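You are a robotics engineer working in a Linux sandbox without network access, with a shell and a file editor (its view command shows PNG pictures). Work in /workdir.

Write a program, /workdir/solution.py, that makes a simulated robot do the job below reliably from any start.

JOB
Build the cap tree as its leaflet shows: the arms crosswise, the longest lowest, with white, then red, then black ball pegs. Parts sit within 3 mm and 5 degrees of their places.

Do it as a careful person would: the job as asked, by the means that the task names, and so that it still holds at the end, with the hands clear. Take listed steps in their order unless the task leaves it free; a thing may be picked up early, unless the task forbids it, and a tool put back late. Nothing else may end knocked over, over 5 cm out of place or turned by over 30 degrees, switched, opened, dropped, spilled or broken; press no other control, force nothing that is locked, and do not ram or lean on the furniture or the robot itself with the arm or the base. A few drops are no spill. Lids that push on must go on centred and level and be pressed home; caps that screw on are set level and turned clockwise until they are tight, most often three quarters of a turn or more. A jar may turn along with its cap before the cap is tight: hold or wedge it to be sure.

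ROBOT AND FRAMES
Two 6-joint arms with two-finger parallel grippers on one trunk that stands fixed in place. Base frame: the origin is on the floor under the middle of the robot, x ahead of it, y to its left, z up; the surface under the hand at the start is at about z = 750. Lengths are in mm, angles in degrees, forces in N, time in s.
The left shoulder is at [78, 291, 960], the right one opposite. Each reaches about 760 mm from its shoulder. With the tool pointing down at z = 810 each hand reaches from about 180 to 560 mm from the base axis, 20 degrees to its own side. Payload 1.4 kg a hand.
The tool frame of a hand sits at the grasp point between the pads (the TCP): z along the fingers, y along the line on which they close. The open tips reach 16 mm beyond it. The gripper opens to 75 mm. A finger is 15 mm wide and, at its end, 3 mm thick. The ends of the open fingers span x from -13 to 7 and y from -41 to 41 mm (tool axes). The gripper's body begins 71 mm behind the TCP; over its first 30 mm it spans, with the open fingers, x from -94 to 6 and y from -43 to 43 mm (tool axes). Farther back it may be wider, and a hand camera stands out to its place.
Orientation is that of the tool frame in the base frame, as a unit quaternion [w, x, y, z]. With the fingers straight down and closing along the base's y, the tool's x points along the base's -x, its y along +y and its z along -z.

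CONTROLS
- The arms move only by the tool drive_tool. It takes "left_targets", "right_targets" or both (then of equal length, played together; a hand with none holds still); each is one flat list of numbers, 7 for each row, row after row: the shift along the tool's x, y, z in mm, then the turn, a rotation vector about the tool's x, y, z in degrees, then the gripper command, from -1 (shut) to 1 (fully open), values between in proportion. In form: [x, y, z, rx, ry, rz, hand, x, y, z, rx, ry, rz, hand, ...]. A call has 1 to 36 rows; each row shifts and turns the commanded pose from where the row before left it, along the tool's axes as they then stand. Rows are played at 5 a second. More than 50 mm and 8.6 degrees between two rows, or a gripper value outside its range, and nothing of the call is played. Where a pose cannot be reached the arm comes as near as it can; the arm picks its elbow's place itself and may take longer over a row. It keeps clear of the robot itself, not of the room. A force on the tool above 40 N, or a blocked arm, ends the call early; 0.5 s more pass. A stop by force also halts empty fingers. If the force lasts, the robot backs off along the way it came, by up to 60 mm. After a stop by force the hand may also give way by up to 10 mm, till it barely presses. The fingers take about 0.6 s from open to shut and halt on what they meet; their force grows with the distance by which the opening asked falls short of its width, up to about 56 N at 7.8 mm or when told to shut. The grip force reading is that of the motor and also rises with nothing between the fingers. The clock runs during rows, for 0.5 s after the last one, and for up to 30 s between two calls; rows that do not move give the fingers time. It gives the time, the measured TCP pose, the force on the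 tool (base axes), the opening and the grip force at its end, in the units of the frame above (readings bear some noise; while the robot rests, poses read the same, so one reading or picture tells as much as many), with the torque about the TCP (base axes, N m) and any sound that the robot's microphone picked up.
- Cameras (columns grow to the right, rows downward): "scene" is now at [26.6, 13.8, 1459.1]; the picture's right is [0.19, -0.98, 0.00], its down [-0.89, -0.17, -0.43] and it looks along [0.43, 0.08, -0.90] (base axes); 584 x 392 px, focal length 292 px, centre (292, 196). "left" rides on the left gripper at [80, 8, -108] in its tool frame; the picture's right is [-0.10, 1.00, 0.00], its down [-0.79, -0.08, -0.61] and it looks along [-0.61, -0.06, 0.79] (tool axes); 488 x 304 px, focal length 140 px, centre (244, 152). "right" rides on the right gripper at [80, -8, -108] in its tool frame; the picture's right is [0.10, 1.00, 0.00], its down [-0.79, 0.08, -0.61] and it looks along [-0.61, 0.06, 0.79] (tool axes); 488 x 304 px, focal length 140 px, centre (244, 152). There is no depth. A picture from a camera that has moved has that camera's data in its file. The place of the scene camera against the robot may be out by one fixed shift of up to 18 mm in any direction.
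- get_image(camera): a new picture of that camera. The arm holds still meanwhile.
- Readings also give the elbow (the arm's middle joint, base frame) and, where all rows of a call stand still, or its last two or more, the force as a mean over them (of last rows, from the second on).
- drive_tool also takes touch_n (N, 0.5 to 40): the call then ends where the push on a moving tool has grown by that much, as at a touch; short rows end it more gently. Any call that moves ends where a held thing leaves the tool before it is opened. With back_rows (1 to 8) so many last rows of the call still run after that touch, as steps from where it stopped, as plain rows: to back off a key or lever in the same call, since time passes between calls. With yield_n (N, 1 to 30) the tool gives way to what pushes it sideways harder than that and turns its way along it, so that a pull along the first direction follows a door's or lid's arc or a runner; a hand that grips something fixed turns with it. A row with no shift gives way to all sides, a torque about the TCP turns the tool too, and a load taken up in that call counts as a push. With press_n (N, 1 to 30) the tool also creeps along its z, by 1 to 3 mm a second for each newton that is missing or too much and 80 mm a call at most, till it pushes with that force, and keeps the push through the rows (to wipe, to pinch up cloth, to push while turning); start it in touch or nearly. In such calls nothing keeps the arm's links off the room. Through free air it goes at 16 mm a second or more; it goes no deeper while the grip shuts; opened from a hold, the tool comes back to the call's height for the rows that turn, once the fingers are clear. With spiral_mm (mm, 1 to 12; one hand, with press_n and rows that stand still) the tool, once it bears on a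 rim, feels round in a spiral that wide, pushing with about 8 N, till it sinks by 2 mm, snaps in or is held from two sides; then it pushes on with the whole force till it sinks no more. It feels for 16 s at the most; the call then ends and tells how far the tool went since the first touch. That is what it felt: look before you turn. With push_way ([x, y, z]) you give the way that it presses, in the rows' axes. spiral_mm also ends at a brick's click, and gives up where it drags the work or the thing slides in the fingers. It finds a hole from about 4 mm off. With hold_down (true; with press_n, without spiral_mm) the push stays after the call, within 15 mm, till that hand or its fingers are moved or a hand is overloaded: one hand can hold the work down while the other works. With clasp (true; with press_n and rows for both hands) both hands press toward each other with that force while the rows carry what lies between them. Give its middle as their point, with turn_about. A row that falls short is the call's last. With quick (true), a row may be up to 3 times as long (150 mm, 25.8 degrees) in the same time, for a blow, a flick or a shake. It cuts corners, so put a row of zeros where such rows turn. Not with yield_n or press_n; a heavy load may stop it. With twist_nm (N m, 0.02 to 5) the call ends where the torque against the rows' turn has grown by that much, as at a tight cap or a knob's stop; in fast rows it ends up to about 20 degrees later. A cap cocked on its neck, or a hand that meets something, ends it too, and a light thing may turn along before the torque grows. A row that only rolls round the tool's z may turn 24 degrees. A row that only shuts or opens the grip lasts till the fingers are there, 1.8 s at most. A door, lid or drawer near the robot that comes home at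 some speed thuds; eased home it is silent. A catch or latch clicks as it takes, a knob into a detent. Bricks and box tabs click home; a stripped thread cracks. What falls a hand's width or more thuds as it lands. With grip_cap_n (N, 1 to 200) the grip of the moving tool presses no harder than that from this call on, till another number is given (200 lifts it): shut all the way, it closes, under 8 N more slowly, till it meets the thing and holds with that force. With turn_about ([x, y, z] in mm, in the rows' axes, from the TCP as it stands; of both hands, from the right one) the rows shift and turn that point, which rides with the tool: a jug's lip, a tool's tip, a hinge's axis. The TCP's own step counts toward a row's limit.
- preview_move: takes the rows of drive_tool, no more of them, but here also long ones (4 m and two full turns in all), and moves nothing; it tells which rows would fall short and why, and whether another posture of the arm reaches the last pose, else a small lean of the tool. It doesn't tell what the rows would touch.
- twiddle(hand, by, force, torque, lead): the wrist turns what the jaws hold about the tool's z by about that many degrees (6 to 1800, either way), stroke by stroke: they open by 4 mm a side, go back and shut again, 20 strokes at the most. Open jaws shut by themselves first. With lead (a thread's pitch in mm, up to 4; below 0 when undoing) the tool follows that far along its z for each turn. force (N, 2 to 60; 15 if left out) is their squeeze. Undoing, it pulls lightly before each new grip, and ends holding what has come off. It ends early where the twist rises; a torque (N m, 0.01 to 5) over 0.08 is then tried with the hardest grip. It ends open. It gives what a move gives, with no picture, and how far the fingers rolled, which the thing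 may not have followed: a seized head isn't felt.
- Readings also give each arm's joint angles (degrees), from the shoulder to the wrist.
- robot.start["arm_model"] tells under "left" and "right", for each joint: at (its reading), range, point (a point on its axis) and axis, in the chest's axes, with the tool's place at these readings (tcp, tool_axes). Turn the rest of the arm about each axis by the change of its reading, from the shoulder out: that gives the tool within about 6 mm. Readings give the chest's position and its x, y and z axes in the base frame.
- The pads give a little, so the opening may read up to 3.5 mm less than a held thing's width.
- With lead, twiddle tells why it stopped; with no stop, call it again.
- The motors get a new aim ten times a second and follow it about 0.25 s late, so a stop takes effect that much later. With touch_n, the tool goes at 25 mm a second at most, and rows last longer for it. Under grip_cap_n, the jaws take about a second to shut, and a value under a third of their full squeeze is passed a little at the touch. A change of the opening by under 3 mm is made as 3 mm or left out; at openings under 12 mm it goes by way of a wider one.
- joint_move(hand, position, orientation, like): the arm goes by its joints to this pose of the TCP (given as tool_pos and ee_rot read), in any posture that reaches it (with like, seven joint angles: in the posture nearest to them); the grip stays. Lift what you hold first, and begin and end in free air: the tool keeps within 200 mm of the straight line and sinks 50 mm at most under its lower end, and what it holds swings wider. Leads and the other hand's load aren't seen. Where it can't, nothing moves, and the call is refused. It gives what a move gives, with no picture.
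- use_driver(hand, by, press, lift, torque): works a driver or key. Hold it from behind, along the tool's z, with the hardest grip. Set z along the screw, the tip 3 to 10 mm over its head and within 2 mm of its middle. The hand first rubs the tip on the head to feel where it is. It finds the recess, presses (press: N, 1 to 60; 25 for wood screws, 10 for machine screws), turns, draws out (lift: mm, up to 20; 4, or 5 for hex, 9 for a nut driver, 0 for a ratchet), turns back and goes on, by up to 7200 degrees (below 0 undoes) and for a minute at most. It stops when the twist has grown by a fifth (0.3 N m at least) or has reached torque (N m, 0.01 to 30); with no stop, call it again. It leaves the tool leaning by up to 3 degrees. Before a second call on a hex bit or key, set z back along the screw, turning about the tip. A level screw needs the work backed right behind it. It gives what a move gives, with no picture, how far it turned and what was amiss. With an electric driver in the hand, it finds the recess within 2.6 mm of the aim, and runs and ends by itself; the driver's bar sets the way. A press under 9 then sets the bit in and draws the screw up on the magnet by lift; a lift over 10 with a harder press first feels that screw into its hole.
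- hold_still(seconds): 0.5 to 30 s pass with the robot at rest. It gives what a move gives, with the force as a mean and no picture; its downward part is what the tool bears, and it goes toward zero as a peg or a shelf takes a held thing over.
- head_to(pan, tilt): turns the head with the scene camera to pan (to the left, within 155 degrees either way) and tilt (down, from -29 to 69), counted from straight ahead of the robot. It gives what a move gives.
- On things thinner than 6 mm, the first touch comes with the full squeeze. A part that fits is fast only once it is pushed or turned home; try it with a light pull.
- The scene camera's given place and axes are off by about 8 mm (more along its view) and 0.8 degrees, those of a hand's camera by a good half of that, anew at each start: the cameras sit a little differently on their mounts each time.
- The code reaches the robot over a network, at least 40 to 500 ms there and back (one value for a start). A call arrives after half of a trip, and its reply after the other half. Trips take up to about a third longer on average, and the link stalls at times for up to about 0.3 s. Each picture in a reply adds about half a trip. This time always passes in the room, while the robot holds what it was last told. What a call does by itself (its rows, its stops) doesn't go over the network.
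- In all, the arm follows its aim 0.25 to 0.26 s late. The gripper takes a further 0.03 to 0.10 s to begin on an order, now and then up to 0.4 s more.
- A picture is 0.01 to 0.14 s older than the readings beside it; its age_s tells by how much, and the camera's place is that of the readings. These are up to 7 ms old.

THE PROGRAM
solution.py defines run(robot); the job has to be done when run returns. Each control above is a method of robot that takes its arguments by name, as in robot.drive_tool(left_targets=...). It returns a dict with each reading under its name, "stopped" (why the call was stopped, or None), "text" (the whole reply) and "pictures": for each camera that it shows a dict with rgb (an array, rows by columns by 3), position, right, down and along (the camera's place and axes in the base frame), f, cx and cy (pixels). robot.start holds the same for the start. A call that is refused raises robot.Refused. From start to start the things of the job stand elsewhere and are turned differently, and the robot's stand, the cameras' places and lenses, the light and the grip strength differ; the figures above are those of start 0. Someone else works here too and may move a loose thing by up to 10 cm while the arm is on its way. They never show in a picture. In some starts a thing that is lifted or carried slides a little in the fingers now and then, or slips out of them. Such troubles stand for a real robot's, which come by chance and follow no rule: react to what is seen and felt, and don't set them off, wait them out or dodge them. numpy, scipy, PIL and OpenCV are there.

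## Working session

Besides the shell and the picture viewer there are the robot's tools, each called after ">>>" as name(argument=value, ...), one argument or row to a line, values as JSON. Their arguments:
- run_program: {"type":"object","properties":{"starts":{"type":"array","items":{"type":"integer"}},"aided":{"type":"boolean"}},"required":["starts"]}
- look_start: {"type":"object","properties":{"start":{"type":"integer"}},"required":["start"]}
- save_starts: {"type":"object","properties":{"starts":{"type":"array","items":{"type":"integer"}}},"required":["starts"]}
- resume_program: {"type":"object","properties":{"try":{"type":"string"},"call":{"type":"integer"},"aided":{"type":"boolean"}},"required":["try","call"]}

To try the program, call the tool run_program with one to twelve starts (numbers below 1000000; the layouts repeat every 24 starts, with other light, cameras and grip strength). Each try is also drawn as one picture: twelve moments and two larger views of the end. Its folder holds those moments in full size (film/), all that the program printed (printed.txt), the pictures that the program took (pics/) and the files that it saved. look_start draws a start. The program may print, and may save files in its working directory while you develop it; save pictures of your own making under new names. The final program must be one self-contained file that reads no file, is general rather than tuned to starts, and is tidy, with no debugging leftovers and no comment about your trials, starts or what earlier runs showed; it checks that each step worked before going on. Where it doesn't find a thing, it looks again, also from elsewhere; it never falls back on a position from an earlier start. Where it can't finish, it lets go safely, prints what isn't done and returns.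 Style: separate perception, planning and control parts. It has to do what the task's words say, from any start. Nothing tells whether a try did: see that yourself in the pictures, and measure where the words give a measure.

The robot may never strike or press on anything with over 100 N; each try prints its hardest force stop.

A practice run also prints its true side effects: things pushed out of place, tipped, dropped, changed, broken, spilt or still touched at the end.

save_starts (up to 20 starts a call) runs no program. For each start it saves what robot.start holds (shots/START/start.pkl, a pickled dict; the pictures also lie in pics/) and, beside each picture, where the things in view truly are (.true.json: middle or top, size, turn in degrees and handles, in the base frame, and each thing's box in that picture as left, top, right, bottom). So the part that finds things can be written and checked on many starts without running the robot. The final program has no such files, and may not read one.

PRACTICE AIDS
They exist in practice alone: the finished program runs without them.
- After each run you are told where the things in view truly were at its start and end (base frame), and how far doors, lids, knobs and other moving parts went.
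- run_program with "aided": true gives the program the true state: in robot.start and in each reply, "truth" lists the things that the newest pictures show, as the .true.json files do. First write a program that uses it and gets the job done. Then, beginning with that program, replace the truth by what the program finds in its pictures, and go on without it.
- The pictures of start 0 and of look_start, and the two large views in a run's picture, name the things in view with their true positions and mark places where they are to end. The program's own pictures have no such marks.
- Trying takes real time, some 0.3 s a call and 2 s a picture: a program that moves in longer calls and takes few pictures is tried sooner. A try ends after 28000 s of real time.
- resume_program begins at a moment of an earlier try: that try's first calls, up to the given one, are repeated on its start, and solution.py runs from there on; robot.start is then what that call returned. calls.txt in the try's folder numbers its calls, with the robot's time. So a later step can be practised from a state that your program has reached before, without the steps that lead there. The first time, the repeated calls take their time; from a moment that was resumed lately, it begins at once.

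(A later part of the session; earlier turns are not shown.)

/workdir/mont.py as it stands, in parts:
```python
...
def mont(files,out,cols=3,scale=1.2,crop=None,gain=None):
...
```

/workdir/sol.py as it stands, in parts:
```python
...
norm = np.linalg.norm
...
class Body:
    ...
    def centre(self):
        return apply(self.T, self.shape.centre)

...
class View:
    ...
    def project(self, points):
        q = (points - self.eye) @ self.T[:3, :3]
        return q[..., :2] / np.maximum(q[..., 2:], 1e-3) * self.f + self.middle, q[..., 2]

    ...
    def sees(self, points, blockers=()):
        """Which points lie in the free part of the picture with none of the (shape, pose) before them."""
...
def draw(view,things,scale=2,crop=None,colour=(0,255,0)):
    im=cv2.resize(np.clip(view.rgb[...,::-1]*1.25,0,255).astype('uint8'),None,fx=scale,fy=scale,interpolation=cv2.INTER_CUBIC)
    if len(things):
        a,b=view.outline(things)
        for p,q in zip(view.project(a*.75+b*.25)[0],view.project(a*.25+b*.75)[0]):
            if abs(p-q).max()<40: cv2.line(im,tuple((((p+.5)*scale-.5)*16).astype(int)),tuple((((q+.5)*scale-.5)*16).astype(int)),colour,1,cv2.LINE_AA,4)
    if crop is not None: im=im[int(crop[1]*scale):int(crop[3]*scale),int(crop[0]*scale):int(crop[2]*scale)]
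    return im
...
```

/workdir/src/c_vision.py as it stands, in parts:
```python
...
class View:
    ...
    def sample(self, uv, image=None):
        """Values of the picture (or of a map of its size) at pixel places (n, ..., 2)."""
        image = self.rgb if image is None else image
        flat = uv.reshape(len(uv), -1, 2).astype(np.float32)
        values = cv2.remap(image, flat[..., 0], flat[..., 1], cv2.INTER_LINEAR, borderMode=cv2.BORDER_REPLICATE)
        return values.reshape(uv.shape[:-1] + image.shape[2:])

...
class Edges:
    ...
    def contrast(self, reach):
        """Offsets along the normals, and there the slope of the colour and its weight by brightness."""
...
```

```bash
cd /workdir && cat src/b_robot.py src/c_vision.py build.py dbg.py mont.py dim3.py
```

```text
# =============================================================================
# Robot model
# =============================================================================

SIDE = {"left": 1, "right": -1}
DOWN = np.diag([-1.0, 1.0, -1.0])
JOINT_LOW = np.array([-148.0, -88, 2, -88, 2, -118])
JOINT_HIGH = np.array([173.0, 118, 175, 88, 178, 118])
UPPER_ARM, FOREARM, WRIST_DROP, TOOL_OFFSET = 264.0, np.array([245.0, 0, 60]), 74.0, np.array([-44, 0, -166.3])
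FULL_OPENING = 75.0
CAMERA_PLACE = np.array([80.0, 0, -108])
# A finger from its tip backward: z, thickness, and x of its slanting edge (tool frame).
FINGER = np.array([[16, 2.6, -8], [8, 4.1, -16], [0, 5.5, -23], [-10, 7.2, -29.6], [-20, 11.3, -36],
                   [-32, 16.4, -48], [-44, 21.4, -66], [-55, 25, -98], [-71, 25, -98]])
FINGER_BACK = 6.4


def tool_axes(heading, tilt):
    """Tool orientation with the jaws level, leaning by `tilt` from straight down toward `heading`."""
    return rot(heading * Z) @ rot(-tilt * Y) @ DOWN


def spin(axis, degrees):
    """Rotations about a coordinate axis, for an array of angles."""
    c, s = np.cos(np.radians(degrees)), np.sin(np.radians(degrees))
    i, j = (axis + 1) % 3, (axis + 2) % 3
    R = np.zeros(np.shape(degrees) + (3, 3))
    R[..., axis, axis], R[..., i, i], R[..., j, j], R[..., j, i], R[..., i, j] = 1, c, c, s, -s
    return R


def forward(hand, q):
    """Tool poses, joint places and joint axes for joint angles (..., 6)."""
    s, q = SIDE[hand], np.asarray(q, float)
    p = np.broadcast_to(np.array([60.0, 300 * s, 960]), q.shape[:-1] + (3,))
    R = np.broadcast_to(np.eye(3), q.shape[:-1] + (3, 3))
    places, axes = [], []
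    links = [(2, -s, 0, 20 * X), (1, 1, 0, UPPER_ARM * Z), (1, 1, 90, FOREARM), (1, 1, 90, -WRIST_DROP * Z),
             (0, s, 90, 0 * Z), (2, s, 0, TOOL_OFFSET)]
    for k, (axis, sign, zero, link) in enumerate(links):
        places.append(p)
        axes.append(sign * R[..., axis])
        R = R @ spin(axis, sign * (q[..., k] - zero))
        p = p + R @ link
    T = np.zeros(q.shape[:-1] + (4, 4))
    T[..., :3, :3], T[..., :3, 3], T[..., 3, 3] = R @ DOWN, p, 1
    return T, np.stack(places, -2), np.stack(axes, -2)


def joint_margin(q):
    """Degrees left to the nearest joint limit or to the stretched elbow."""
    return np.minimum(np.minimum(q - JOINT_LOW, JOINT_HIGH - q).min(-1), (q[..., 2] - 24) / 2)


def inverse(hand, T):
    """Joint angles for tool poses (..., 4, 4); `joint_margin` is negative where there are none."""
    s, F = SIDE[hand], T[..., :3, :3] @ DOWN
    w = T[..., :3, 3] - F @ TOOL_OFFSET - [60, 300 * s, 960]
    heading = np.degrees(np.arctan2(w[..., 1], w[..., 0]))
    F = spin(2, -heading) @ F
    pitch = np.arctan2(F[..., 0, 2], F[..., 2, 2])
    lean, roll = np.arcsin(np.clip(-F[..., 1, 2], -1, 1)), np.arctan2(F[..., 1, 0], F[..., 1, 1])
    r = np.hypot(w[..., 0], w[..., 1]) - 20 + WRIST_DROP * np.sin(pitch)
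    z = w[..., 2] + WRIST_DROP * np.cos(pitch)
    fore = norm(FOREARM)
    bend = np.arccos(np.clip((r * r + z * z - UPPER_ARM ** 2 - fore ** 2) / (2 * UPPER_ARM * fore), -1, 1))
    shoulder = np.degrees(np.arctan2(r, z) - np.arctan2(fore * np.sin(bend), UPPER_ARM + fore * np.cos(bend)))
    elbow = np.degrees(bend + np.arctan2(FOREARM[2], FOREARM[0]))
    return np.stack([-s * heading, shoulder, elbow, np.degrees(pitch) + 180 - shoulder - elbow,
                     90 + s * np.degrees(lean), s * np.degrees(roll)], -1)


def finger_edges(opening):
    """Pieces of the fingers' contours as the hand's camera sees them (tool frame)."""
    z, thick = FINGER[:7, 0], FINGER[:7, 1]
    slant = [-10.3, -17.7, -23.4, -29.6, -35.9, -43.8, -52.8]
    starts, ends = [], []
    for s in (1, -1):
        outer = np.c_[np.full(7, FINGER_BACK), s * (opening / 2 + thick), z]
        inner = np.c_[slant, np.full(7, s * (opening / 2 + 1.2)), z]
        for line in (outer, inner):
            middle = (line[:-1] + line[1:]) / 2
            starts += [line[:-1], middle]
            ends += [middle, line[1:]]
        starts.append([[FINGER_BACK, s * opening / 2, z[0]]])
        ends.append(outer[:1])
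    return np.vstack(starts), np.vstack(ends)


def gripper_hulls(opening):
    """Convex point sets that cover the gripper (tool frame), for masking it in pictures."""
    hulls = [np.array(list(product((-98, 8), (-55, 55), (-58, -100))), float),
             np.array(list(product((-75, -12), (-32, 32), (-90, -165))), float)]
    for s, k in product((1, -1), range(len(FINGER) - 1)):
        hulls.append(np.array([(x, s * (opening / 2 + y), z) for z, thick, slant in FINGER[k:k + 2]
                               for x, y in ((FINGER_BACK, 0), (FINGER_BACK, thick), (slant, 1), (slant, thick))]))
    return hulls


def gripper_spheres(opening):
    """Spheres (x, y, z, radius) that stand for the gripper and its camera (tool frame)."""
    spheres = []
    for s, (z, thick, slant) in product((1, -1), FINGER[:-1]):
        r = thick / 2
        for x in np.linspace(FINGER_BACK - r, slant + r, int((FINGER_BACK - slant) / max(8, 2 * r)) + 2):
            spheres.append((x, s * (opening / 2 + r), min(z, FINGER[0, 0] - r), r))
    spheres += [(x, y, -77, 17) for x in (-80, -56, -32, -10) for y in (-36, -12, 12, 36)]
    spheres += [(-44, 0, z, 33) for z in (-105, -135, -165)]
    spheres += [(x, 0, -121, 12) for x in (5, 25, 45, 65)] + [(88, y, -118, 17) for y in (-8, 8)]
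    return np.array(spheres, float)


def link_spheres(places, axes):
    """Sphere centres and radii for the wrist and the links, from `forward`'s places and axes."""
    shoulder, elbow, wrist, knuckle = (places[..., k, :] for k in (1, 2, 3, 4))
    across = np.cross(axes[..., 3, :], wrist - knuckle) / WRIST_DROP
    centres = [wrist, knuckle + 55 * across + 0.1 * (wrist - knuckle), (wrist + knuckle) / 2 + 40 * across]
    centres += [elbow + t * (wrist - elbow) for t in (0, 0.25, 0.5, 0.75)]
    centres += [shoulder + t * (elbow - shoulder) for t in (0.33, 0.66)]
    return np.stack(centres, -2), np.array([45.0, 38, 40, 62, 58, 50, 45, 45, 50])


# =============================================================================
# Perception: fitting shapes to the edges in a picture
# =============================================================================

CLUTTER = 0.15


def camera_pose(picture):
    u, _, v = np.linalg.svd(np.array([picture["right"], picture["down"], picture["along"]], float).T)
    return pose(u @ v, picture["position"])


class View:
    """A picture, the pose of its camera, and which of its pixels the robot leaves free."""

    def __init__(self, camera, picture):
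        self.camera, self.T = camera, camera_pose(picture)
        self.f, self.middle = picture["f"], np.array([picture["cx"], picture["cy"]]) - 0.5
        rgb = np.asarray(picture["rgb"], np.float32)[..., :3]
        self.rgb = cv2.GaussianBlur(rgb * (130 / max(np.percentile(rgb, 75), 10)), (0, 0), 0.6)
        self.free = np.ones(rgb.shape[:2], np.uint8)

    @property
    def eye(self):
        return self.T[:3, 3]

    def project(self, points):
        q = (points - self.eye) @ self.T[:3, :3]
        return q[..., :2] / np.maximum(q[..., 2:], 1e-3) * self.f + self.middle, q[..., 2]

    def ray(self, uv):
        d = (np.asarray(uv, float) - self.middle) / self.f
        return np.concatenate([d, np.ones(d.shape[:-1] + (1,))], -1) @ self.T[:3, :3].T

    def at_height(self, uv, z):
        d = self.ray(uv)
        return self.eye + d * ((z - self.eye[2]) / np.minimum(d[..., 2:], -1e-3))

    def sample(self, uv, image=None):
        """Values of the picture (or of a map of its size) at pixel places (n, ..., 2)."""
        image = self.rgb if image is None else image
        flat = uv.reshape(len(uv), -1, 2).astype(np.float32)
        values = cv2.remap(image, flat[..., 0], flat[..., 1], cv2.INTER_LINEAR, borderMode=cv2.BORDER_REPLICATE)
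        return values.reshape(uv.shape[:-1] + image.shape[2:])

    def mask_hull(self, points):
        uv, depth = self.project(points)
        if (depth > 10).sum() > 2:
            hull = cv2.convexHull(np.clip(uv[depth > 10], -3000, 3000).round().astype(np.int32))
            cv2.fillConvexPoly(self.free, hull, 0)
            cv2.polylines(self.free, [hull], True, 0, 3)

    def mask_spheres(self, centres, radii):
        uv, depth = self.project(centres)
        for p, d, r in zip(uv, depth, radii):
            if d > r and np.abs(p).max() < 3000:
                stretch = np.hypot(1, norm(p - self.middle) / self.f)
                cv2.circle(self.free, (int(p[0]), int(p[1])), int(self.f * r / d * stretch + 2), 0, -1)

    def sees(self, points, blockers=()):
        """Which points lie in the free part of the picture with none of the (shape, pose) before them."""
        uv, depth = self.project(points)
        ok = (depth > 15) & (uv > 3).all(1) & (uv < np.array(self.free.shape[::-1]) - 4).all(1)
        ok[ok] = self.free[uv[ok, 1].round().astype(int), uv[ok, 0].round().astype(int)] > 0
        for shape, T in blockers:
            d, c = points[ok] - self.eye, apply(T, shape.centre) - self.eye
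            t = np.clip(d @ c / np.maximum((d * d).sum(1), 1e-9), 0, 1)
            near = np.flatnonzero(ok)[norm(d * t[:, None] - c, axis=1) < shape.radius]
            if len(near):
                back = inv(T)
                ok[near] = ~shape.blocks(apply(back, points[near]), apply(back, self.eye))
        return ok

    def outline(self, things, blockers=()):
        """The visible pieces of the outlines of (shape, pose) things."""
        ends = [[apply(T, p) for p in shape.outline(apply(inv(T), self.eye), 6 / self.f)] for shape, T in things]
        a, b = np.vstack([e[0] for e in ends]), np.vstack([e[1] for e in ends])
        ok = self.sees((a + b) / 2, list(things) + list(blockers))
        return a[ok], b[ok]


class Edges:
    """Pieces of a model's outline laid over a picture, and the picture's edges beside each."""

    def __init__(self, view, starts, ends):
        along = view.project(ends)[0] - view.project(starts)[0]
        length = norm(along, axis=1)
        ok = (length > 1) & (length < 40)
        self.view, self.points, self.along = view, ((starts + ends) / 2)[ok], along[ok]
        self.uv = view.project(self.points)[0]
        self.normal = (along[:, ::-1] * [-1, 1] / np.maximum(length, 1e-9)[:, None])[ok]
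        self.weight = np.minimum(length[ok] / 6, 1)

    def jacobian(self, pivot):
        """Pixels that each piece moves along its normal for a twist about the pivot."""
        R = self.view.T[:3, :3]
        q = (self.points - self.view.eye) @ R
        g = np.c_[self.normal, -(self.normal * q[:, :2]).sum(1) / q[:, 2]] * self.view.f / q[:, 2:] @ R.T
        return np.c_[g, np.radians(np.cross(self.points - pivot, g))]

    def contrast(self, reach):
        """Offsets along the normals, and there the slope of the colour and its weight by brightness."""
        offsets = np.arange(-reach - 1.5, reach + 1.6, 0.5)
        grid = (self.uv[:, None, None] + np.linspace(-0.4, 0.4, 5)[:, None, None] * self.along[:, None, None]
                + offsets[:, None] * self.normal[:, None, None])
        colour = self.view.sample(grid).mean(1)
        step = colour[:, 4:] - colour[:, :-4]
        grey = step.mean(2, keepdims=True)
        slope = np.sqrt(grey[..., 0] ** 2 + 3 * ((step - grey) ** 2).mean(2))
        return offsets[2:-2], slope, 2 / np.sqrt(colour[:, 2:-2].mean(2) + 20)

    def peaks(self, reach, keep):
        """Offsets and strengths (0 to 1) of the strongest edges beside each piece."""
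        offsets, slope, gain = self.contrast(reach)
        left, middle, right = slope[:, :-2], slope[:, 1:-1], slope[:, 2:]
        strength = np.where((middle > left) & (middle >= right), middle * gain[:, 1:-1], 0)
        place = offsets[1:-1] + (strength > 0) * 0.25 * (left - right) / np.minimum(left - 2 * middle + right, -1e-9)
        best = np.argsort(-strength, 1)[:, :keep]
        strength = np.take_along_axis(strength, best, 1) ** 2
        return np.take_along_axis(place, best, 1), strength / (strength + 1)


class Fit:
    """The motion that lays an outline onto a picture's edges, within a prior covariance.

    `outline(motion)` gives the visible pieces after that motion. The result is `motion` and its
    `twist` about the pivot, the picture's `information` on it, and `quality`, the matched share.
    """

    def __init__(self, view, outline, pivot, prior, rounds=3):
        L, z = np.linalg.cholesky(prior + 1e-6 * np.eye(6)), np.zeros(6)
        self.quality = self.size = self.score = 0.0
        self.twist, self.motion = np.zeros(6), np.eye(4)
        self.information, self.pull = np.zeros((6, 6)), np.zeros(6)
        for turn in range(rounds):
            edges = Edges(view, *outline(twist(L @ z, pivot)))
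            if edges.weight.sum() < 3:
                self.quality = self.size = self.score = 0.0
                return
            J = edges.jacobian(pivot + (L @ z)[:3]) @ L
            z, curvature, match = self._solve(edges, J, z, wide=turn == 0)
        back = np.linalg.inv(L)
        self.twist, self.motion = L @ z, twist(L @ z, pivot)
        self.information, self.pull = back.T @ curvature @ back, back.T @ (curvature @ z + z)
        self.size = edges.weight.sum()
        self.quality = match @ edges.weight / self.size
        self.surprise = norm(z)
        self.score = np.log(CLUTTER + match) @ edges.weight - self.size * np.log(CLUTTER + 0.15) - z @ z / 2

    @staticmethod
    def _solve(edges, J, z, wide):
        scatter = np.percentile(norm(J, axis=1), 70) if wide else 0
        place, strength = edges.peaks(np.ceil(np.clip(3 * scatter, 4, 45)), 8 if scatter > 2 else 3)
        place, w = place + (J @ z)[:, None], edges.weight

        def likeness(guesses, blur):
            return strength * np.exp(-0.5 * (((guesses @ J.T)[..., None] - place) / blur) ** 2)

        def merit(guesses, blur):
            return np.log(CLUTTER + likeness(guesses, blur).max(2)) @ w - 0.5 * (guesses ** 2).sum(1)

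        guesses, blurs = z[None], [1.1, 0.9, 0.7, 0.6, 0.5, 0.5]
        if scatter > 0.8:
            blur = np.clip(scatter / 3, 1, 3)
            guesses = np.random.default_rng(0).normal(size=(int(np.clip(40 * scatter ** 2, 60, 1500)), 6))
            guesses[0] = z
            merits = np.concatenate([merit(part, blur) for part in np.array_split(guesses, 10)])
            guesses, blurs = guesses[np.argsort(-merits)[:20]], np.geomspace(blur, 0.6, 8)
        for blur in blurs:
            share = likeness(guesses, blur)
            share *= (w / blur ** 2)[:, None] / (CLUTTER + share.sum(2, keepdims=True))
            curvature = (J.T * share.sum(2)[:, None]) @ J
            guesses = np.linalg.solve(curvature + np.eye(6), ((share * place).sum(2) @ J)[..., None])[..., 0]
        k = np.argmax(merit(guesses, 0.7))
        return guesses[k], curvature[k], likeness(guesses[k:k + 1], 0.7)[0].max(1)


def fit_things(view, things, pivot, prior, blockers=(), rounds=3):
    """Fit (shape, pose) things that move as one."""
    return Fit(view, lambda motion: view.outline([(s, motion @ T) for s, T in things], blockers), pivot, prior, rounds)


import glob,sys,re
"""build.py [extra.py ...]: dev build keeps the DEBUG lines; 'final' strips them."""
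src=''.join(open(f).read() for f in sorted(glob.glob('/workdir/src/[a-z]_*.py')))
args=sys.argv[1:]
if args==['final']:
    src=''.join(l for l in src.splitlines(True) if not l.rstrip().endswith('#DBG'))
    open('/workdir/solution.py','w').write(src.rstrip()+'\n')
else:
    src+='\n'+open('/workdir/dbg.py').read()
    open('/workdir/sol.py','w').write(src)
    open('/workdir/solution.py','w').write(src+''.join('\n'+open(f).read() for f in args))
import pickle as _pk
def draw(view,things,scale=2,crop=None,colour=(0,255,0)):
    im=cv2.resize(np.clip(view.rgb[...,::-1]*1.25,0,255).astype('uint8'),None,fx=scale,fy=scale,interpolation=cv2.INTER_CUBIC)
    if len(things):
        a,b=view.outline(things)
        for p,q in zip(view.project(a*.75+b*.25)[0],view.project(a*.25+b*.75)[0]):
            if abs(p-q).max()<40: cv2.line(im,tuple((((p+.5)*scale-.5)*16).astype(int)),tuple((((q+.5)*scale-.5)*16).astype(int)),colour,1,cv2.LINE_AA,4)
    if crop is not None: im=im[int(crop[1]*scale):int(crop[3]*scale),int(crop[0]*scale):int(crop[2]*scale)]
    return im
KIND={'tree foot':'foot','trunk block':'block','ball peg':'peg','tree top':'top','cap tree board':'board','long arm':'long arm','medium arm':'medium arm','short arm':'short arm'}
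def true_bodies(things,tilted=False):
    out=[]
    for t in things:
        if t['name'] in KIND and 'size' in t and (tilted or not t['tilt']):
            k=KIND[t['name']];c=np.array(t['centre']);c[2]=t['foot_top_z'][0]
            b=Body(k,pose(rot((t['yaw']+(90 if k=='board' else 0))*Z),c));b.truth=t;out.append(b)
    return out
import cv2,numpy as np,sys,glob,os
def mont(files,out,cols=3,scale=1.2,crop=None,gain=None):
    ims=[]
    for f in files:
        i=cv2.imread(f) if isinstance(f,str) else f
        if crop: i=i[crop[1]:crop[3],crop[0]:crop[2]]
        g=gain or min(3,200/max(np.percentile(i,98),1))
        i=cv2.resize(np.clip(i*float(g),0,255).astype('uint8'),None,fx=scale,fy=scale,interpolation=cv2.INTER_CUBIC)
        if isinstance(f,str): cv2.putText(i,os.path.basename(f),(2,12),0,0.45,(0,255,255),1)
        ims.append(i)
    H=max(i.shape[0] for i in ims);W=max(i.shape[1] for i in ims)
    ims=[cv2.copyMakeBorder(i,0,H-i.shape[0],0,W-i.shape[1],0) for i in ims]
    while len(ims)%cols: ims.append(ims[0]*0)
    cv2.imwrite(out,np.vstack([np.hstack(ims[r:r+cols]) for r in range(0,len(ims),cols)]))
import pickle,json,glob
from sol import *
from mont import mont
V=[]
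for run in ('006_start8','006_start9','006_start18'):
    things,res=pickle.load(open(f'runs/{run}/fit2.pkl','rb'))
    for x in res[::2]:
        v=View(x[0],x[5]);Tr=v.T.copy();h=x[0]
        from lib0 import q2R
        tool=pose(q2R(x[1][h+'_ee_rot']),x[1][h+'_tool_pos'])
        for hull in gripper_hulls(75): v.mask_hull(apply(tool,hull))
        v.free=cv2.erode(v.free,np.ones((9,9)))
        v.T=x[3];B=true_bodies(things)
        f=fit_things(v,[(b.shape,b.T) for b in B],v.eye,spread(2,.4));v.T=inv(f.motion)@v.T
        V.append((v,B))
pickle.dump(V,open('V.pkl','wb'))
# signed residuals of each kind of edge (mm, outward)
R={}
for v,B in V:
    al=[(b.shape,b.T) for b in B]
    for b in B:
        if b.kind=='board' or norm(b.centre-v.eye)>330: continue
        f=fit_things(v,[(b.shape,b.T)],b.centre,spread(6,1),[a for a in al if a[1] is not b.T])
        if f.size<10: continue
        d=unit(b.centre-v.eye);key=b.kind
        if b.kind=='peg':
            c=v.sample(v.project(b.centre[None])[0][:,None])[0,0];key+=' red' if c[0]>1.8*c[1] else ' white' if c.mean()>75 else ' black'
        R.setdefault(key,[]).append((f.twist[:3]@d/norm(b.centre-v.eye)*100,f.quality,f.twist[2]))
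for k,r in R.items(): r=np.array(r);print(k,len(r),'depth% med/std',np.median(r[:,0]).round(2),r[:,0].std().round(2),'q',np.percentile(r[:,1],[5,50]).round(2),'dz',np.median(r[:,2]).round(2))
mont([draw(V[i][0],[(b.shape,b.T) for b in V[i][1]],2.4,(60,0,420,200)) for i in (22,25,66,101)],'v/a.png',2,1,gain=1)
```

View /workdir/start0/pics/000_scene.png

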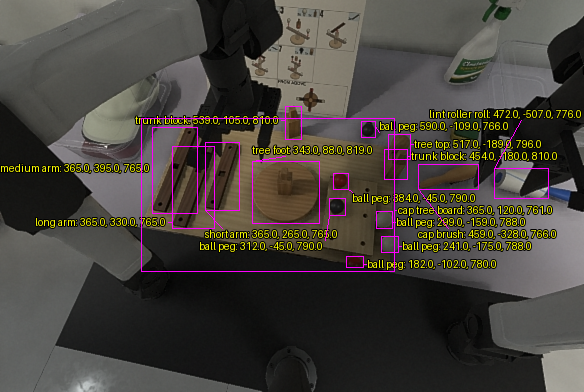

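```bash
cd /workdir && ls runs runs/006_start8 runs/006_start8/pics | head -80; ls shots/3 shots/3/pics; cat lib0.py; ls old
```

```text
runs:
002_start1
004_start0
005_start2
006_start18
006_start8
006_start9
007_start7
008_start7

runs/006_start8:
calls.txt
film
film.png
fit.pkl
fit2.pkl
log.pkl
pics
printed.txt
solution.py

runs/006_start8/pics:
000_left.json
000_left.png
000_right.json
000_right.png
000_scene.json
000_scene.png
005_scene.json
005_scene.png
007_left.json
007_left.png
009_left.json
009_left.png
012_left.json
012_left.png
014_left.json
014_left.png
016_left.json
016_left.png
018_left.json
018_left.png
021_left.json
021_left.png
023_left.json
023_left.png
025_left.json
025_left.png
028_left.json
028_left.png
030_left.json
030_left.png
032_left.json
032_left.png
035_left.json
035_left.png
037_left.json
037_left.png
040_left.json
040_left.png
042_left.json
042_left.png
044_left.json
044_left.png
046_left.json
046_left.png
049_left.json
049_left.png
051_left.json
051_left.png
053_left.json
053_left.png
056_left.json
056_left.png
058_left.json
058_left.png
060_left.json
060_left.png
062_left.json
062_left.png
shots/3:
pics
start.pkl

shots/3/pics:
000_left.json
000_left.png
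000_left.true.json
000_right.json
000_right.png
000_right.true.json
000_scene.json
000_scene.png
000_scene.true.json
import numpy as np, time, pickle
from scipy.spatial.transform import Rotation as Rot
def q2R(q): return Rot.from_quat([q[1],q[2],q[3],q[0]]).as_matrix()
def R2q(R):
    q=Rot.from_matrix(R).as_quat(); return [float(q[3]),float(q[0]),float(q[1]),float(q[2])]
VERB=False
RD=np.diag([-1.,1,-1])
def Rz(a): return Rot.from_euler('z',a,degrees=True).as_matrix()
def Ry(a): return Rot.from_euler('y',a,degrees=True).as_matrix()
def Rx(a): return Rot.from_euler('x',a,degrees=True).as_matrix()
class A:
    def __init__(s,robot,h):
        s.r=robot;s.h=h;s.last=robot.start
        s.p=np.array(s.last[h+'_tool_pos']);s.R=q2R(s.last[h+'_ee_rot']);s.g=1
    def rows(s,p,R,g=None,step=30,ang=7):
        p=np.array(p,float)
        if g is not None: s.g=g
        rv=Rot.from_matrix(s.R.T@R).as_rotvec(degrees=True)
        n=int(max(1,np.ceil(np.linalg.norm(p-s.p)/step),np.ceil(np.linalg.norm(rv)/ang)))
        d=(p-s.p)/n;out=[]
        for i in range(n):
            out.append(list(s.R.T@d)+list(rv/n)+[s.g])
            s.R=s.R@Rot.from_rotvec(rv/n,degrees=True).as_matrix()
        s.p=p
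        return out
    def go(s,p,R,g=None,step=30,ang=7,still=0,**kw):
        rows=s.rows(p,R,g,step,ang)+[[0]*6+[s.g]]*still
        for i in range(0,len(rows),36):
            t=time.time()
            s.last=s.r.drive_tool(**{s.h+'_targets':[float(x) for r in rows[i:i+36] for x in r]},**kw)
            m=np.array(s.last[s.h+'_tool_pos']);Rm=q2R(s.last[s.h+'_ee_rot'])
            if VERB: print(s.h,'cmd',s.p.round(1),'err',(m-s.p).round(1),Rot.from_matrix(Rm@s.R.T).as_rotvec(degrees=True).round(1),'F',s.last[s.h+'_ft_force'],'stop',s.last['stopped'],'pics',list(s.last['pictures']),'rt %.1f'%(time.time()-t))
        return s.last
LO=np.array([-148,-88,2,-88,2,-118.]);HI=np.array([173,118,175,88,178,118.])
def ik(h,p,R):
    s=1 if h=='left' else -1
    F=R@RD; w=np.array(p)-F@[-44,0,-166.3]-[60,300*s,960]
    az=np.degrees(np.arctan2(w[1],w[0]))
    th,a6,a7=Rot.from_matrix(Rz(-az)@F).as_euler('YXZ',degrees=True)
    r=np.hypot(w[0],w[1])-20+74*np.sin(np.radians(th)); z=w[2]+74*np.cos(np.radians(th))
    l2=np.hypot(245,60);d=np.hypot(r,z);c=(d*d-264**2-l2**2)/(2*264*l2)
    if abs(c)>1: return None,-99
    e=np.arccos(c);q2=np.degrees(np.arctan2(r,z)-np.arctan2(l2*np.sin(e),264+l2*c));q4=np.degrees(e+np.arctan2(60,245))
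    q=np.array([-s*az,q2,q4,th+180-q2-q4,90+s*a6,s*a7])
    return q,min((q-LO).min(),(HI-q).min(),np.degrees(e)-10)
def jm(robot,a,p,R):
    r=robot.joint_move(hand=a.h,position=[float(x) for x in p],orientation=R2q(R));a.last=r
    a.p=np.array(r[a.h+'_tool_pos']);a.R=q2R(r[a.h+'_ee_rot']);return r
cal1.py
cal2.py
cal3.py
cal4.py
dim1.py
dim2.py
fing.py
side.py
```

```bash
cd /workdir && python3 - <<'E'
import re
s=open('src/c_vision.py').read()
s=s.replace('''        self.rgb = cv2.GaussianBlur(rgb * (130 / max(np.percentile(rgb, 75), 10)), (0, 0), 0.6)
''','''        self.light = cv2.GaussianBlur((rgb / max(np.percentile(rgb, 75), 10)) ** GAMMA, (0, 0), 0.6)
        self.rgb = 130 * self.light ** (1 / GAMMA)
''')
s=s.replace('CLUTTER = 0.15\n','CLUTTER = 0.15\nGAMMA = 2.2\n')
s=s.replace('''        colour = self.view.sample(grid).mean(1)
        step = colour[:, 4:] - colour[:, :-4]
        grey = step.mean(2, keepdims=True)
        slope = np.sqrt(grey[..., 0] ** 2 + 3 * ((step - grey) ** 2).mean(2))
        return offsets[2:-2], slope, 2 / np.sqrt(colour[:, 2:-2].mean(2) + 20)
''','''        light = self.view.sample(grid, self.view.light).mean(1)
        colour = 130 * light ** (1 / GAMMA)

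        def slope(values):
            step = values[:, 4:] - values[:, :-4]
            grey = step.mean(2, keepdims=True)
            return np.sqrt(grey[..., 0] ** 2 + 3 * ((step - grey) ** 2).mean(2))

        return offsets[2:-2], slope(light), slope(colour) * 2 / np.sqrt(colour[:, 2:-2].mean(2) + 20)
''')
s=s.replace('''offsets, slope, gain = self.contrast(reach)''','''offsets, slope, contrast = self.contrast(reach)''').replace('middle * gain[:, 1:-1], 0)','contrast[:, 1:-1], 0)')
open('src/c_vision.py','w').write(s)
E
for g in 1.0 1.6 2.2; do sed -i "s/^GAMMA = .*/GAMMA = $g/" src/c_vision.py; python3 build.py; echo gamma $g; python3 dim3.py; done
```

```text
gamma 1.0
foot 69 depth% med/std -1.01 1.31 q [0.56 0.65] dz 4.37
long arm 11 depth% med/std 1.93 1.26 q [0.69 0.84] dz -5.61
short arm 11 depth% med/std 0.36 1.39 q [0.67 0.86] dz -1.18
peg black 43 depth% med/std 3.63 1.2 q [0.74 0.82] dz -7.74
peg white 28 depth% med/std 0.47 0.68 q [0.73 0.83] dz -0.82
medium arm 3 depth% med/std 1.09 1.93 q [0.6  0.87] dz -1.44
block 30 depth% med/std 1.62 1.07 q [0.62 0.72] dz -2.48
peg red 26 depth% med/std 3.04 1.05 q [0.71 0.85] dz -6.71
top 4 depth% med/std 1.93 0.39 q [0.71 0.77] dz -3.5
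gamma 1.6
foot 69 depth% med/std -0.88 1.3 q [0.56 0.65] dz 3.91
long arm 11 depth% med/std 1.87 1.21 q [0.67 0.84] dz -5.39
short arm 11 depth% med/std 0.37 1.31 q [0.59 0.84] dz -1.21
peg black 43 depth% med/std 3.16 1.13 q [0.72 0.84] dz -6.38
peg white 28 depth% med/std 0.58 0.71 q [0.72 0.81] dz -0.98
medium arm 3 depth% med/std 0.95 2.16 q [0.61 0.84] dz -1.46
block 30 depth% med/std 1.51 1.07 q [0.62 0.72] dz -2.35
peg red 28 depth% med/std 2.06 0.88 q [0.76 0.87] dz -4.74
top 4 depth% med/std 1.54 0.31 q [0.7  0.77] dz -2.78
gamma 2.2
foot 69 depth% med/std -0.68 1.27 q [0.57 0.64] dz 3.38
long arm 10 depth% med/std 1.84 1.26 q [0.62 0.83] dz -4.29
short arm 11 depth% med/std 0.32 1.39 q [0.6  0.81] dz -1.04
peg black 43 depth% med/std 2.56 1.09 q [0.72 0.84] dz -5.52
peg white 28 depth% med/std 0.61 0.79 q [0.69 0.81] dz -1.21
medium arm 3 depth% med/std 0.81 2.39 q [0.59 0.78] dz -1.4
block 30 depth% med/std 1.46 1.06 q [0.63 0.72] dz -2.18
peg red 28 depth% med/std 1.48 0.76 q [0.74 0.88] dz -3.45
top 4 depth% med/std 1.23 0.25 q [0.68 0.76] dz -2.14
```

```bash
cd /workdir && cat > t1.py <<'E'
import pickle
from sol import *
from mont import mont
V=pickle.load(open('V.pkl','rb'))
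c=[]
for v,B in V:
    for b in B:
        if b.kind in('peg','block','top'):
            uv,d=v.project(b.centre[None])
            if v.sees(b.centre[None])[0] and d[0]>0 and 40<uv[0,0]<440 and 40<uv[0,1]<260: c.append((norm(b.centre-v.eye),v,b,uv[0]))
c.sort(key=lambda x:x[0])
ims=[]
for d,v,b,uv in c[:24:2]:
    ims.append(draw(v,[(b.shape,b.T)],5,(uv[0]-32,uv[1]-32,uv[0]+32,uv[1]+32)));print(round(d),b.kind)
mont(ims,'v/a.png',4,1,gain=1)
E
python3 t1.py
```

```text
211 block
216 peg
230 peg
235 peg
249 peg
252 block
253 peg
256 peg
258 peg
261 block
265 peg
267 peg
```

View /workdir/v/a.png

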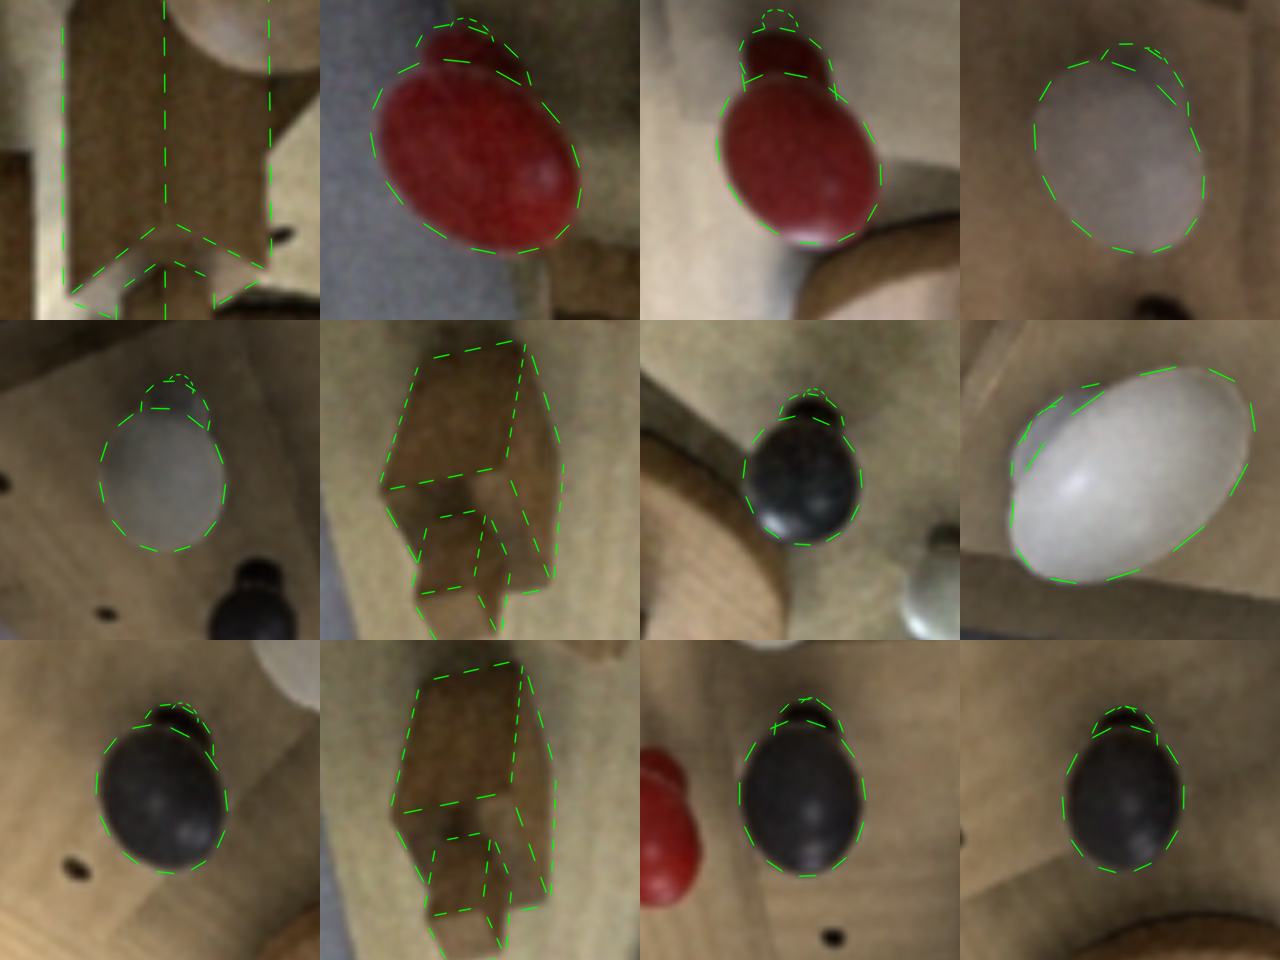

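```bash
cd /workdir && python3 -c "
import json
for t in json.load(open('shots/4/pics/000_scene.true.json')): print(t)
" | cut -c1-420; cat runs/007_start7/calls.txt | head; python3 - <<'E'
import json,glob
for s in range(20,24):
    print('--',s)
    seen={}
    for f in glob.glob(f'shots/{s}/pics/*.true.json'):
        for t in json.load(open(f)):
            if 'size' in t: seen[(t['name'],tuple(t['centre']))]=t
    print('; '.join(f"{k[0]} {[round(x) for x in k[1]]} y{t['yaw']} t{t['tilt']}" for k,t in sorted(seen.items()) if any(w in k[0] for w in('arm','peg','tree','trunk'))))
E
```

```text
time_s
things
1 1.2 s head_to
2 3.5 s drive_tool
3 5.6 s drive_tool
4 6.9 s hold_still
5 7.1 s get_image
6 9.0 s drive_tool
7 10.7 s drive_tool
8 11.9 s hold_still
9 12.2 s get_image
10 13.5 s hold_still
-- 20

-- 21

-- 22

-- 23
```

```bash
cd /workdir && python3 -c "
import json
for t in json.load(open('shots/4/pics/000_scene.true.json'))['things']: print(t)
" | cut -c1-420;  python3 - <<'E'
import json,glob
for s in range(20,24):
    print('--',s)
    seen={}
    for f in glob.glob(f'shots/{s}/pics/*.true.json'):
        for t in json.load(open(f))['things']:
            if 'size' in t: seen[(t['name'],tuple(t['centre']))]=t
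    print('; '.join(f"{k[0]} {[round(x) for x in k[1]]} y{t['yaw']} t{t['tilt']}" for k,t in sorted(seen.items()) if any(w in k[0] for w in('arm','peg','tree','trunk'))))
E
```

```text
{'name': 'tree foot', 'centre': [386.0, 62.0, 819.0], 'size': [170.0, 170.0, 122.0], 'yaw': 100.0, 'tilt': 0, 'foot_top_z': [758.0, 880.0], 'box': [227, 208, 280, 257]}
{'name': 'long arm', 'centre': [465.0, 280.0, 765.0], 'size': [320.0, 34.0, 14.0], 'yaw': 0.0, 'tilt': 0, 'foot_top_z': [758.0, 772.0], 'box': [178, 227, 194, 269]}
{'name': 'ball peg', 'centre': [340.0, -95.0, 790.0], 'size': [38.0, 38.0, 61.0], 'yaw': -90.0, 'tilt': 0, 'foot_top_z': [760.0, 821.0], 'box': [298, 227, 310, 240]}
{'name': 'ball peg', 'centre': [412.0, -170.0, 790.0], 'size': [38.0, 38.0, 61.0], 'yaw': -90.0, 'tilt': 0, 'foot_top_z': [760.0, 821.0], 'box': [316, 204, 327, 217]}
{'name': 'trunk block', 'centre': [525.0, -11.0, 810.0], 'size': [34.0, 34.0, 104.0], 'yaw': 124.0, 'tilt': 0, 'foot_top_z': [758.0, 862.0], 'box': [263, 177, 278, 201]}
{'name': 'medium arm', 'centre': [451.0, 372.0, 765.0], 'size': [260.0, 34.0, 14.0], 'yaw': -166.0, 'tilt': 0, 'foot_top_z': [758.0, 772.0], 'box': [151, 197, 171, 267]}
{'name': 'ball peg', 'centre': [702.0, -107.0, 766.0], 'size': [38.0, 38.0, 61.0], 'yaw': 71.0, 'tilt': 73, 'foot_top_z': [731.0, 800.0], 'box': [285, 153, 294, 163]}
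{'name': 'ball peg', 'centre': [340.0, -170.0, 790.0], 'size': [38.0, 38.0, 61.0], 'yaw': -90.0, 'tilt': 0, 'foot_top_z': [760.0, 821.0], 'box': [321, 223, 333, 236]}
{'name': 'trunk block', 'centre': [586.0, -172.0, 810.0], 'size': [34.0, 34.0, 104.0], 'yaw': -96.0, 'tilt': 0, 'foot_top_z': [758.0, 862.0]}
{'name': 'short arm', 'centre': [465.0, 215.0, 765.0], 'size': [200.0, 34.0, 14.0], 'yaw': 0.0, 'tilt': 0, 'foot_top_z': [758.0, 772.0], 'box': [201, 211, 214, 247]}
{'name': 'ball peg', 'centre': [575.0, -358.0, 766.0], 'size': [38.0, 38.0, 61.0], 'yaw': 43.0, 'tilt': 73, 'foot_top_z': [732.0, 799.0], 'box': [350, 168, 364, 177]}
{'name': 'ball peg', 'centre': [360.0, -229.0, 788.0], 'size': [38.0, 38.0, 61.0], 'yaw': -160.0, 'tilt': 0, 'foot_top_z': [758.0, 819.0], 'box': [337, 217, 349, 228]}
{'name': 'tree top', 'centre': [573.0, -280.0, 772.0], 'size': [48.0, 48.0, 76.0], 'yaw': 69.0, 'tilt': 82, 'foot_top_z': [743.0, 801.0]}
{'name': 'cap tree board', 'centre': [465.0, 70.0, 761.0], 'size': [620.0, 350.0, 23.0], 'yaw': -90.0, 'tilt': 0, 'foot_top_z': [750.0, 773.0], 'box': [151, 170, 350, 279]}
{'name': 'cap brush', 'centre': [554.0, -389.0, 766.0], 'size': [175.0, 38.0, 32.0], 'yaw': -56.0, 'tilt': 0, 'foot_top_z': [750.0, 782.0], 'box': [352, 160, 382, 187]}
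-- 20
ball peg [240, -466, 766] y-175.0 t73; ball peg [243, -192, 790] y-90.0 t0; ball peg [305, -347, 780] y-90.0 t0; ball peg [315, -267, 790] y-90.0 t0; ball peg [315, -192, 790] y-90.0 t0; ball peg [453, -241, 788] y92.0 t0; cap tree board [369, -27, 761] y-90.0 t0; cap tree leaflet [687, 57, 883] y-88.0 t0; long arm [369, 183, 765] y0.0 t0; medium arm [388, 268, 765] y173.0 t0; short arm [369, 118, 765] y0.0 t0; tree foot [389, -27, 819] y-90.0 t0; tree top [510, -311, 796] y-50.0 t0; trunk block [375, -334, 810] y27.0 t0; trunk block [537, -96, 810] y-135.0 t0
-- 21
ball peg [234, -190, 780] y138.0 t0; ball peg [262, -283, 788] y59.0 t0; ball peg [345, -303, 780] y-4.0 t0; ball peg [406, -487, 766] y14.0 t73; ball peg [434, -145, 790] y-90.0 t0; ball peg [503, -272, 788] y21.0 t0; cap tree board [415, 20, 761] y-90.0 t0; long arm [415, 230, 765] y0.0 t0; medium arm [362, 307, 765] y3.0 t0; short arm [415, 165, 765] y0.0 t0; tree foot [343, 12, 819] y75.0 t0; tree top [570, -246, 796] y179.0 t0; trunk block [522, -21, 810] y-138.0 t0; trunk block [580, -184, 810] y-117.0 t0
-- 22
ball peg [319, -220, 788] y55.0 t0; ball peg [340, -95, 790] y-90.0 t0; ball peg [412, -170, 790] y-90.0 t0; ball peg [415, -229, 788] y-176.0 t0; ball peg [468, -266, 766] y89.0 t73; ball peg [706, -177, 766] y74.0 t73; cap tree board [465, 70, 761] y-90.0 t0; long arm [465, 280, 765] y0.0 t0; medium arm [465, 345, 765] y0.0 t0; short arm [465, 215, 765] y0.0 t0; tree foot [435, 54, 819] y161.0 t0; tree top [575, -278, 772] y175.0 t82; trunk block [609, -106, 810] y-163.0 t0; trunk block [686, 102, 788] y23.0 t64
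-- 23
ball peg [286, -217, 788] y116.0 t0; ball peg [290, -95, 790] y-90.0 t0; ball peg [362, -95, 790] y-90.0 t0; ball peg [434, -95, 790] y-90.0 t0; ball peg [443, -248, 780] y-153.0 t0; ball peg [488, -112, 788] y-99.0 t0; cap tree board [415, 70, 761] y-90.0 t0; long arm [415, 280, 765] y0.0 t0; medium arm [388, 370, 765] y-19.0 t0; short arm [415, 215, 765] y0.0 t0; tree foot [363, 56, 819] y-16.0 t0; tree top [540, -205, 796] y-90.0 t0; trunk block [540, -130, 810] y-90.0 t0; trunk block [584, 21, 810] y172.0 t0
```

```bash
cd /workdir && cat shots/3/pics/000_left.json; python3 - <<'E'
import pickle
s=pickle.load(open('shots/3/start.pkl','rb'))
print({k:v for k,v in s.items() if k not in('pictures','text','arm_model','truth')})
p=s['pictures']['left'];print({k:v for k,v in p.items() if k!='rgb'})
E
tail -40 runs/006_start8/solution.py; tail -30 runs/008_start7/printed.txt | cut -c1-600
```

```text
{"position": [194.2, 448.7, 1095.9], "right": [0.0959, 0.9954, 0.0076], "down": [0.7898, -0.0807, 0.6081], "along": [0.6059, -0.0523, -0.7938], "f": 139.5, "cx": 244.0, "cy": 152.0, "age_s": 0.038}{'stopped': None, 'time_s': 0.0, 'left_tool_pos': [273.6, 441.1, 987.3], 'left_ee_rot': [-0.001, -0.001, 1.0, 0.004], 'left_ft_force': [-0.9, 0.1, 0.2], 'left_moment': [0.03, -0.03, -0.01], 'left_finger_gap': 74.9, 'left_finger_force': 0.0, 'left_joint angles': [-28.5, 4.5, 0.0, 98.3, 77.1, 90.5, -28.4], 'left_elbow': [96.0, 319.0, 1223.0], 'right_tool_pos': [244.6, -480.1, 989.3], 'right_ee_rot': [0.0, 0.002, 1.0, -0.005], 'right_ft_force': [-0.1, 0.0, 0.0], 'right_moment': [-0.02, 0.01, 0.0], 'right_finger_gap': 74.9, 'right_finger_force': 0.0, 'right_joint angles': [-38.0, 3.8, 0.0, 98.6, 77.3, 90.4, -37.8], 'right_elbow': [90.2, -323.1, 1223.0], 'chest position': [0.0, -0.0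, 960.0], 'chest axes': [[1.0, -0.0002, 0.0], [0.0002, 1.0, 0.0], [0.0, 0.0, 1.0]], 'head pan, tilt': [-8.1, 60.9]}
{'position': array([ 194.2,  448.7, 1095.9]), 'right': array([0.0959, 0.9954, 0.0076]), 'down': array([ 0.7898, -0.0807,  0.6081]), 'along': array([ 0.6059, -0.0523, -0.7938]), 'f': 139.5, 'cx': 244.0, 'cy': 152.0, 'age_s': 0.038}
    s=1 if h=='left' else -1
    F=R@RD; w=np.array(p)-F@[-44,0,-166.3]-[60,300*s,960]
    az=np.degrees(np.arctan2(w[1],w[0]))
    th,a6,a7=Rot.from_matrix(Rz(-az)@F).as_euler('YXZ',degrees=True)
    r=np.hypot(w[0],w[1])-20+74*np.sin(np.radians(th)); z=w[2]+74*np.cos(np.radians(th))
    l2=np.hypot(245,60);d=np.hypot(r,z);c=(d*d-264**2-l2**2)/(2*264*l2)
    if abs(c)>1: return None,-99
    e=np.arccos(c);q2=np.degrees(np.arctan2(r,z)-np.arctan2(l2*np.sin(e),264+l2*c));q4=np.degrees(e+np.arctan2(60,245))
    q=np.array([-s*az,q2,q4,th+180-q2-q4,90+s*a6,s*a7])
    return q,min((q-LO).min(),(HI-q).min(),np.degrees(e)-10)
def run(robot):
    arms={h:A(robot,h) for h in ('left','right')}
    log=[]
    rng=np.random.default_rng(1)
    robot.head_to(pan=5,tilt=58)
    home={'left':[250,420,985],'right':[250,-420,985]}
    for h in arms: arms[h].go(home[h],RD)
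    r=robot.get_image(camera='scene'); log.append((arms['right'].last,r))
    foot=[t for t in r['truth'] if t['name']=='tree foot'][0]['centre'] if isinstance(r['truth'],list) else [t for t in r['truth']['things'] if t['name']=='tree foot'][0]['centre']
    for h,s in (('left',1),('right',-1)):
        a=arms[h];n=0
        while n<26:
            tgt=np.array([foot[0]+rng.uniform(-60,40),foot[1]+rng.uniform(-60,160) if s>0 else foot[1]+rng.uniform(-160,60),800])
            az=np.degrees(np.arctan2(tgt[1]-300*s,tgt[0]-60))+rng.uniform(-80,80); tilt=rng.uniform(-25,45)
            R=Rz(az)@Ry(-tilt)@RD
            p=tgt-R@(np.array([80,0,-108.])+np.array([-.25,0,.97])*rng.uniform(230,330))
            if p[2]<935 or (p+R@[80,0,-108])[2]<960: continue
            ok=True
            rv=Rot.from_matrix(a.R.T@R).as_rotvec()
            for t in np.linspace(0.1,1,10):
                q,m=ik(h,a.p+t*(p-a.p),a.R@Rot.from_rotvec(rv*t).as_matrix())
                if m<3: ok=False
            if not ok: continue
            r=a.go(p,R);log.append((r,robot.get_image(camera=h)));n+=1
            if n%4==0:
                for d in ([0,0,-6],[0,6,0]) if n%8 else ([-6,0,0],[0,0,6]):
                    r=a.go(a.p+d,R);log.append((r,robot.get_image(camera=h)))
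        a.go(a.p*[1,1,0]+[0,0,max(a.p[2],960)],a.R)
        a.go(home[h],RD)
    pickle.dump((robot.start,log),open('log.pkl','wb'))
```

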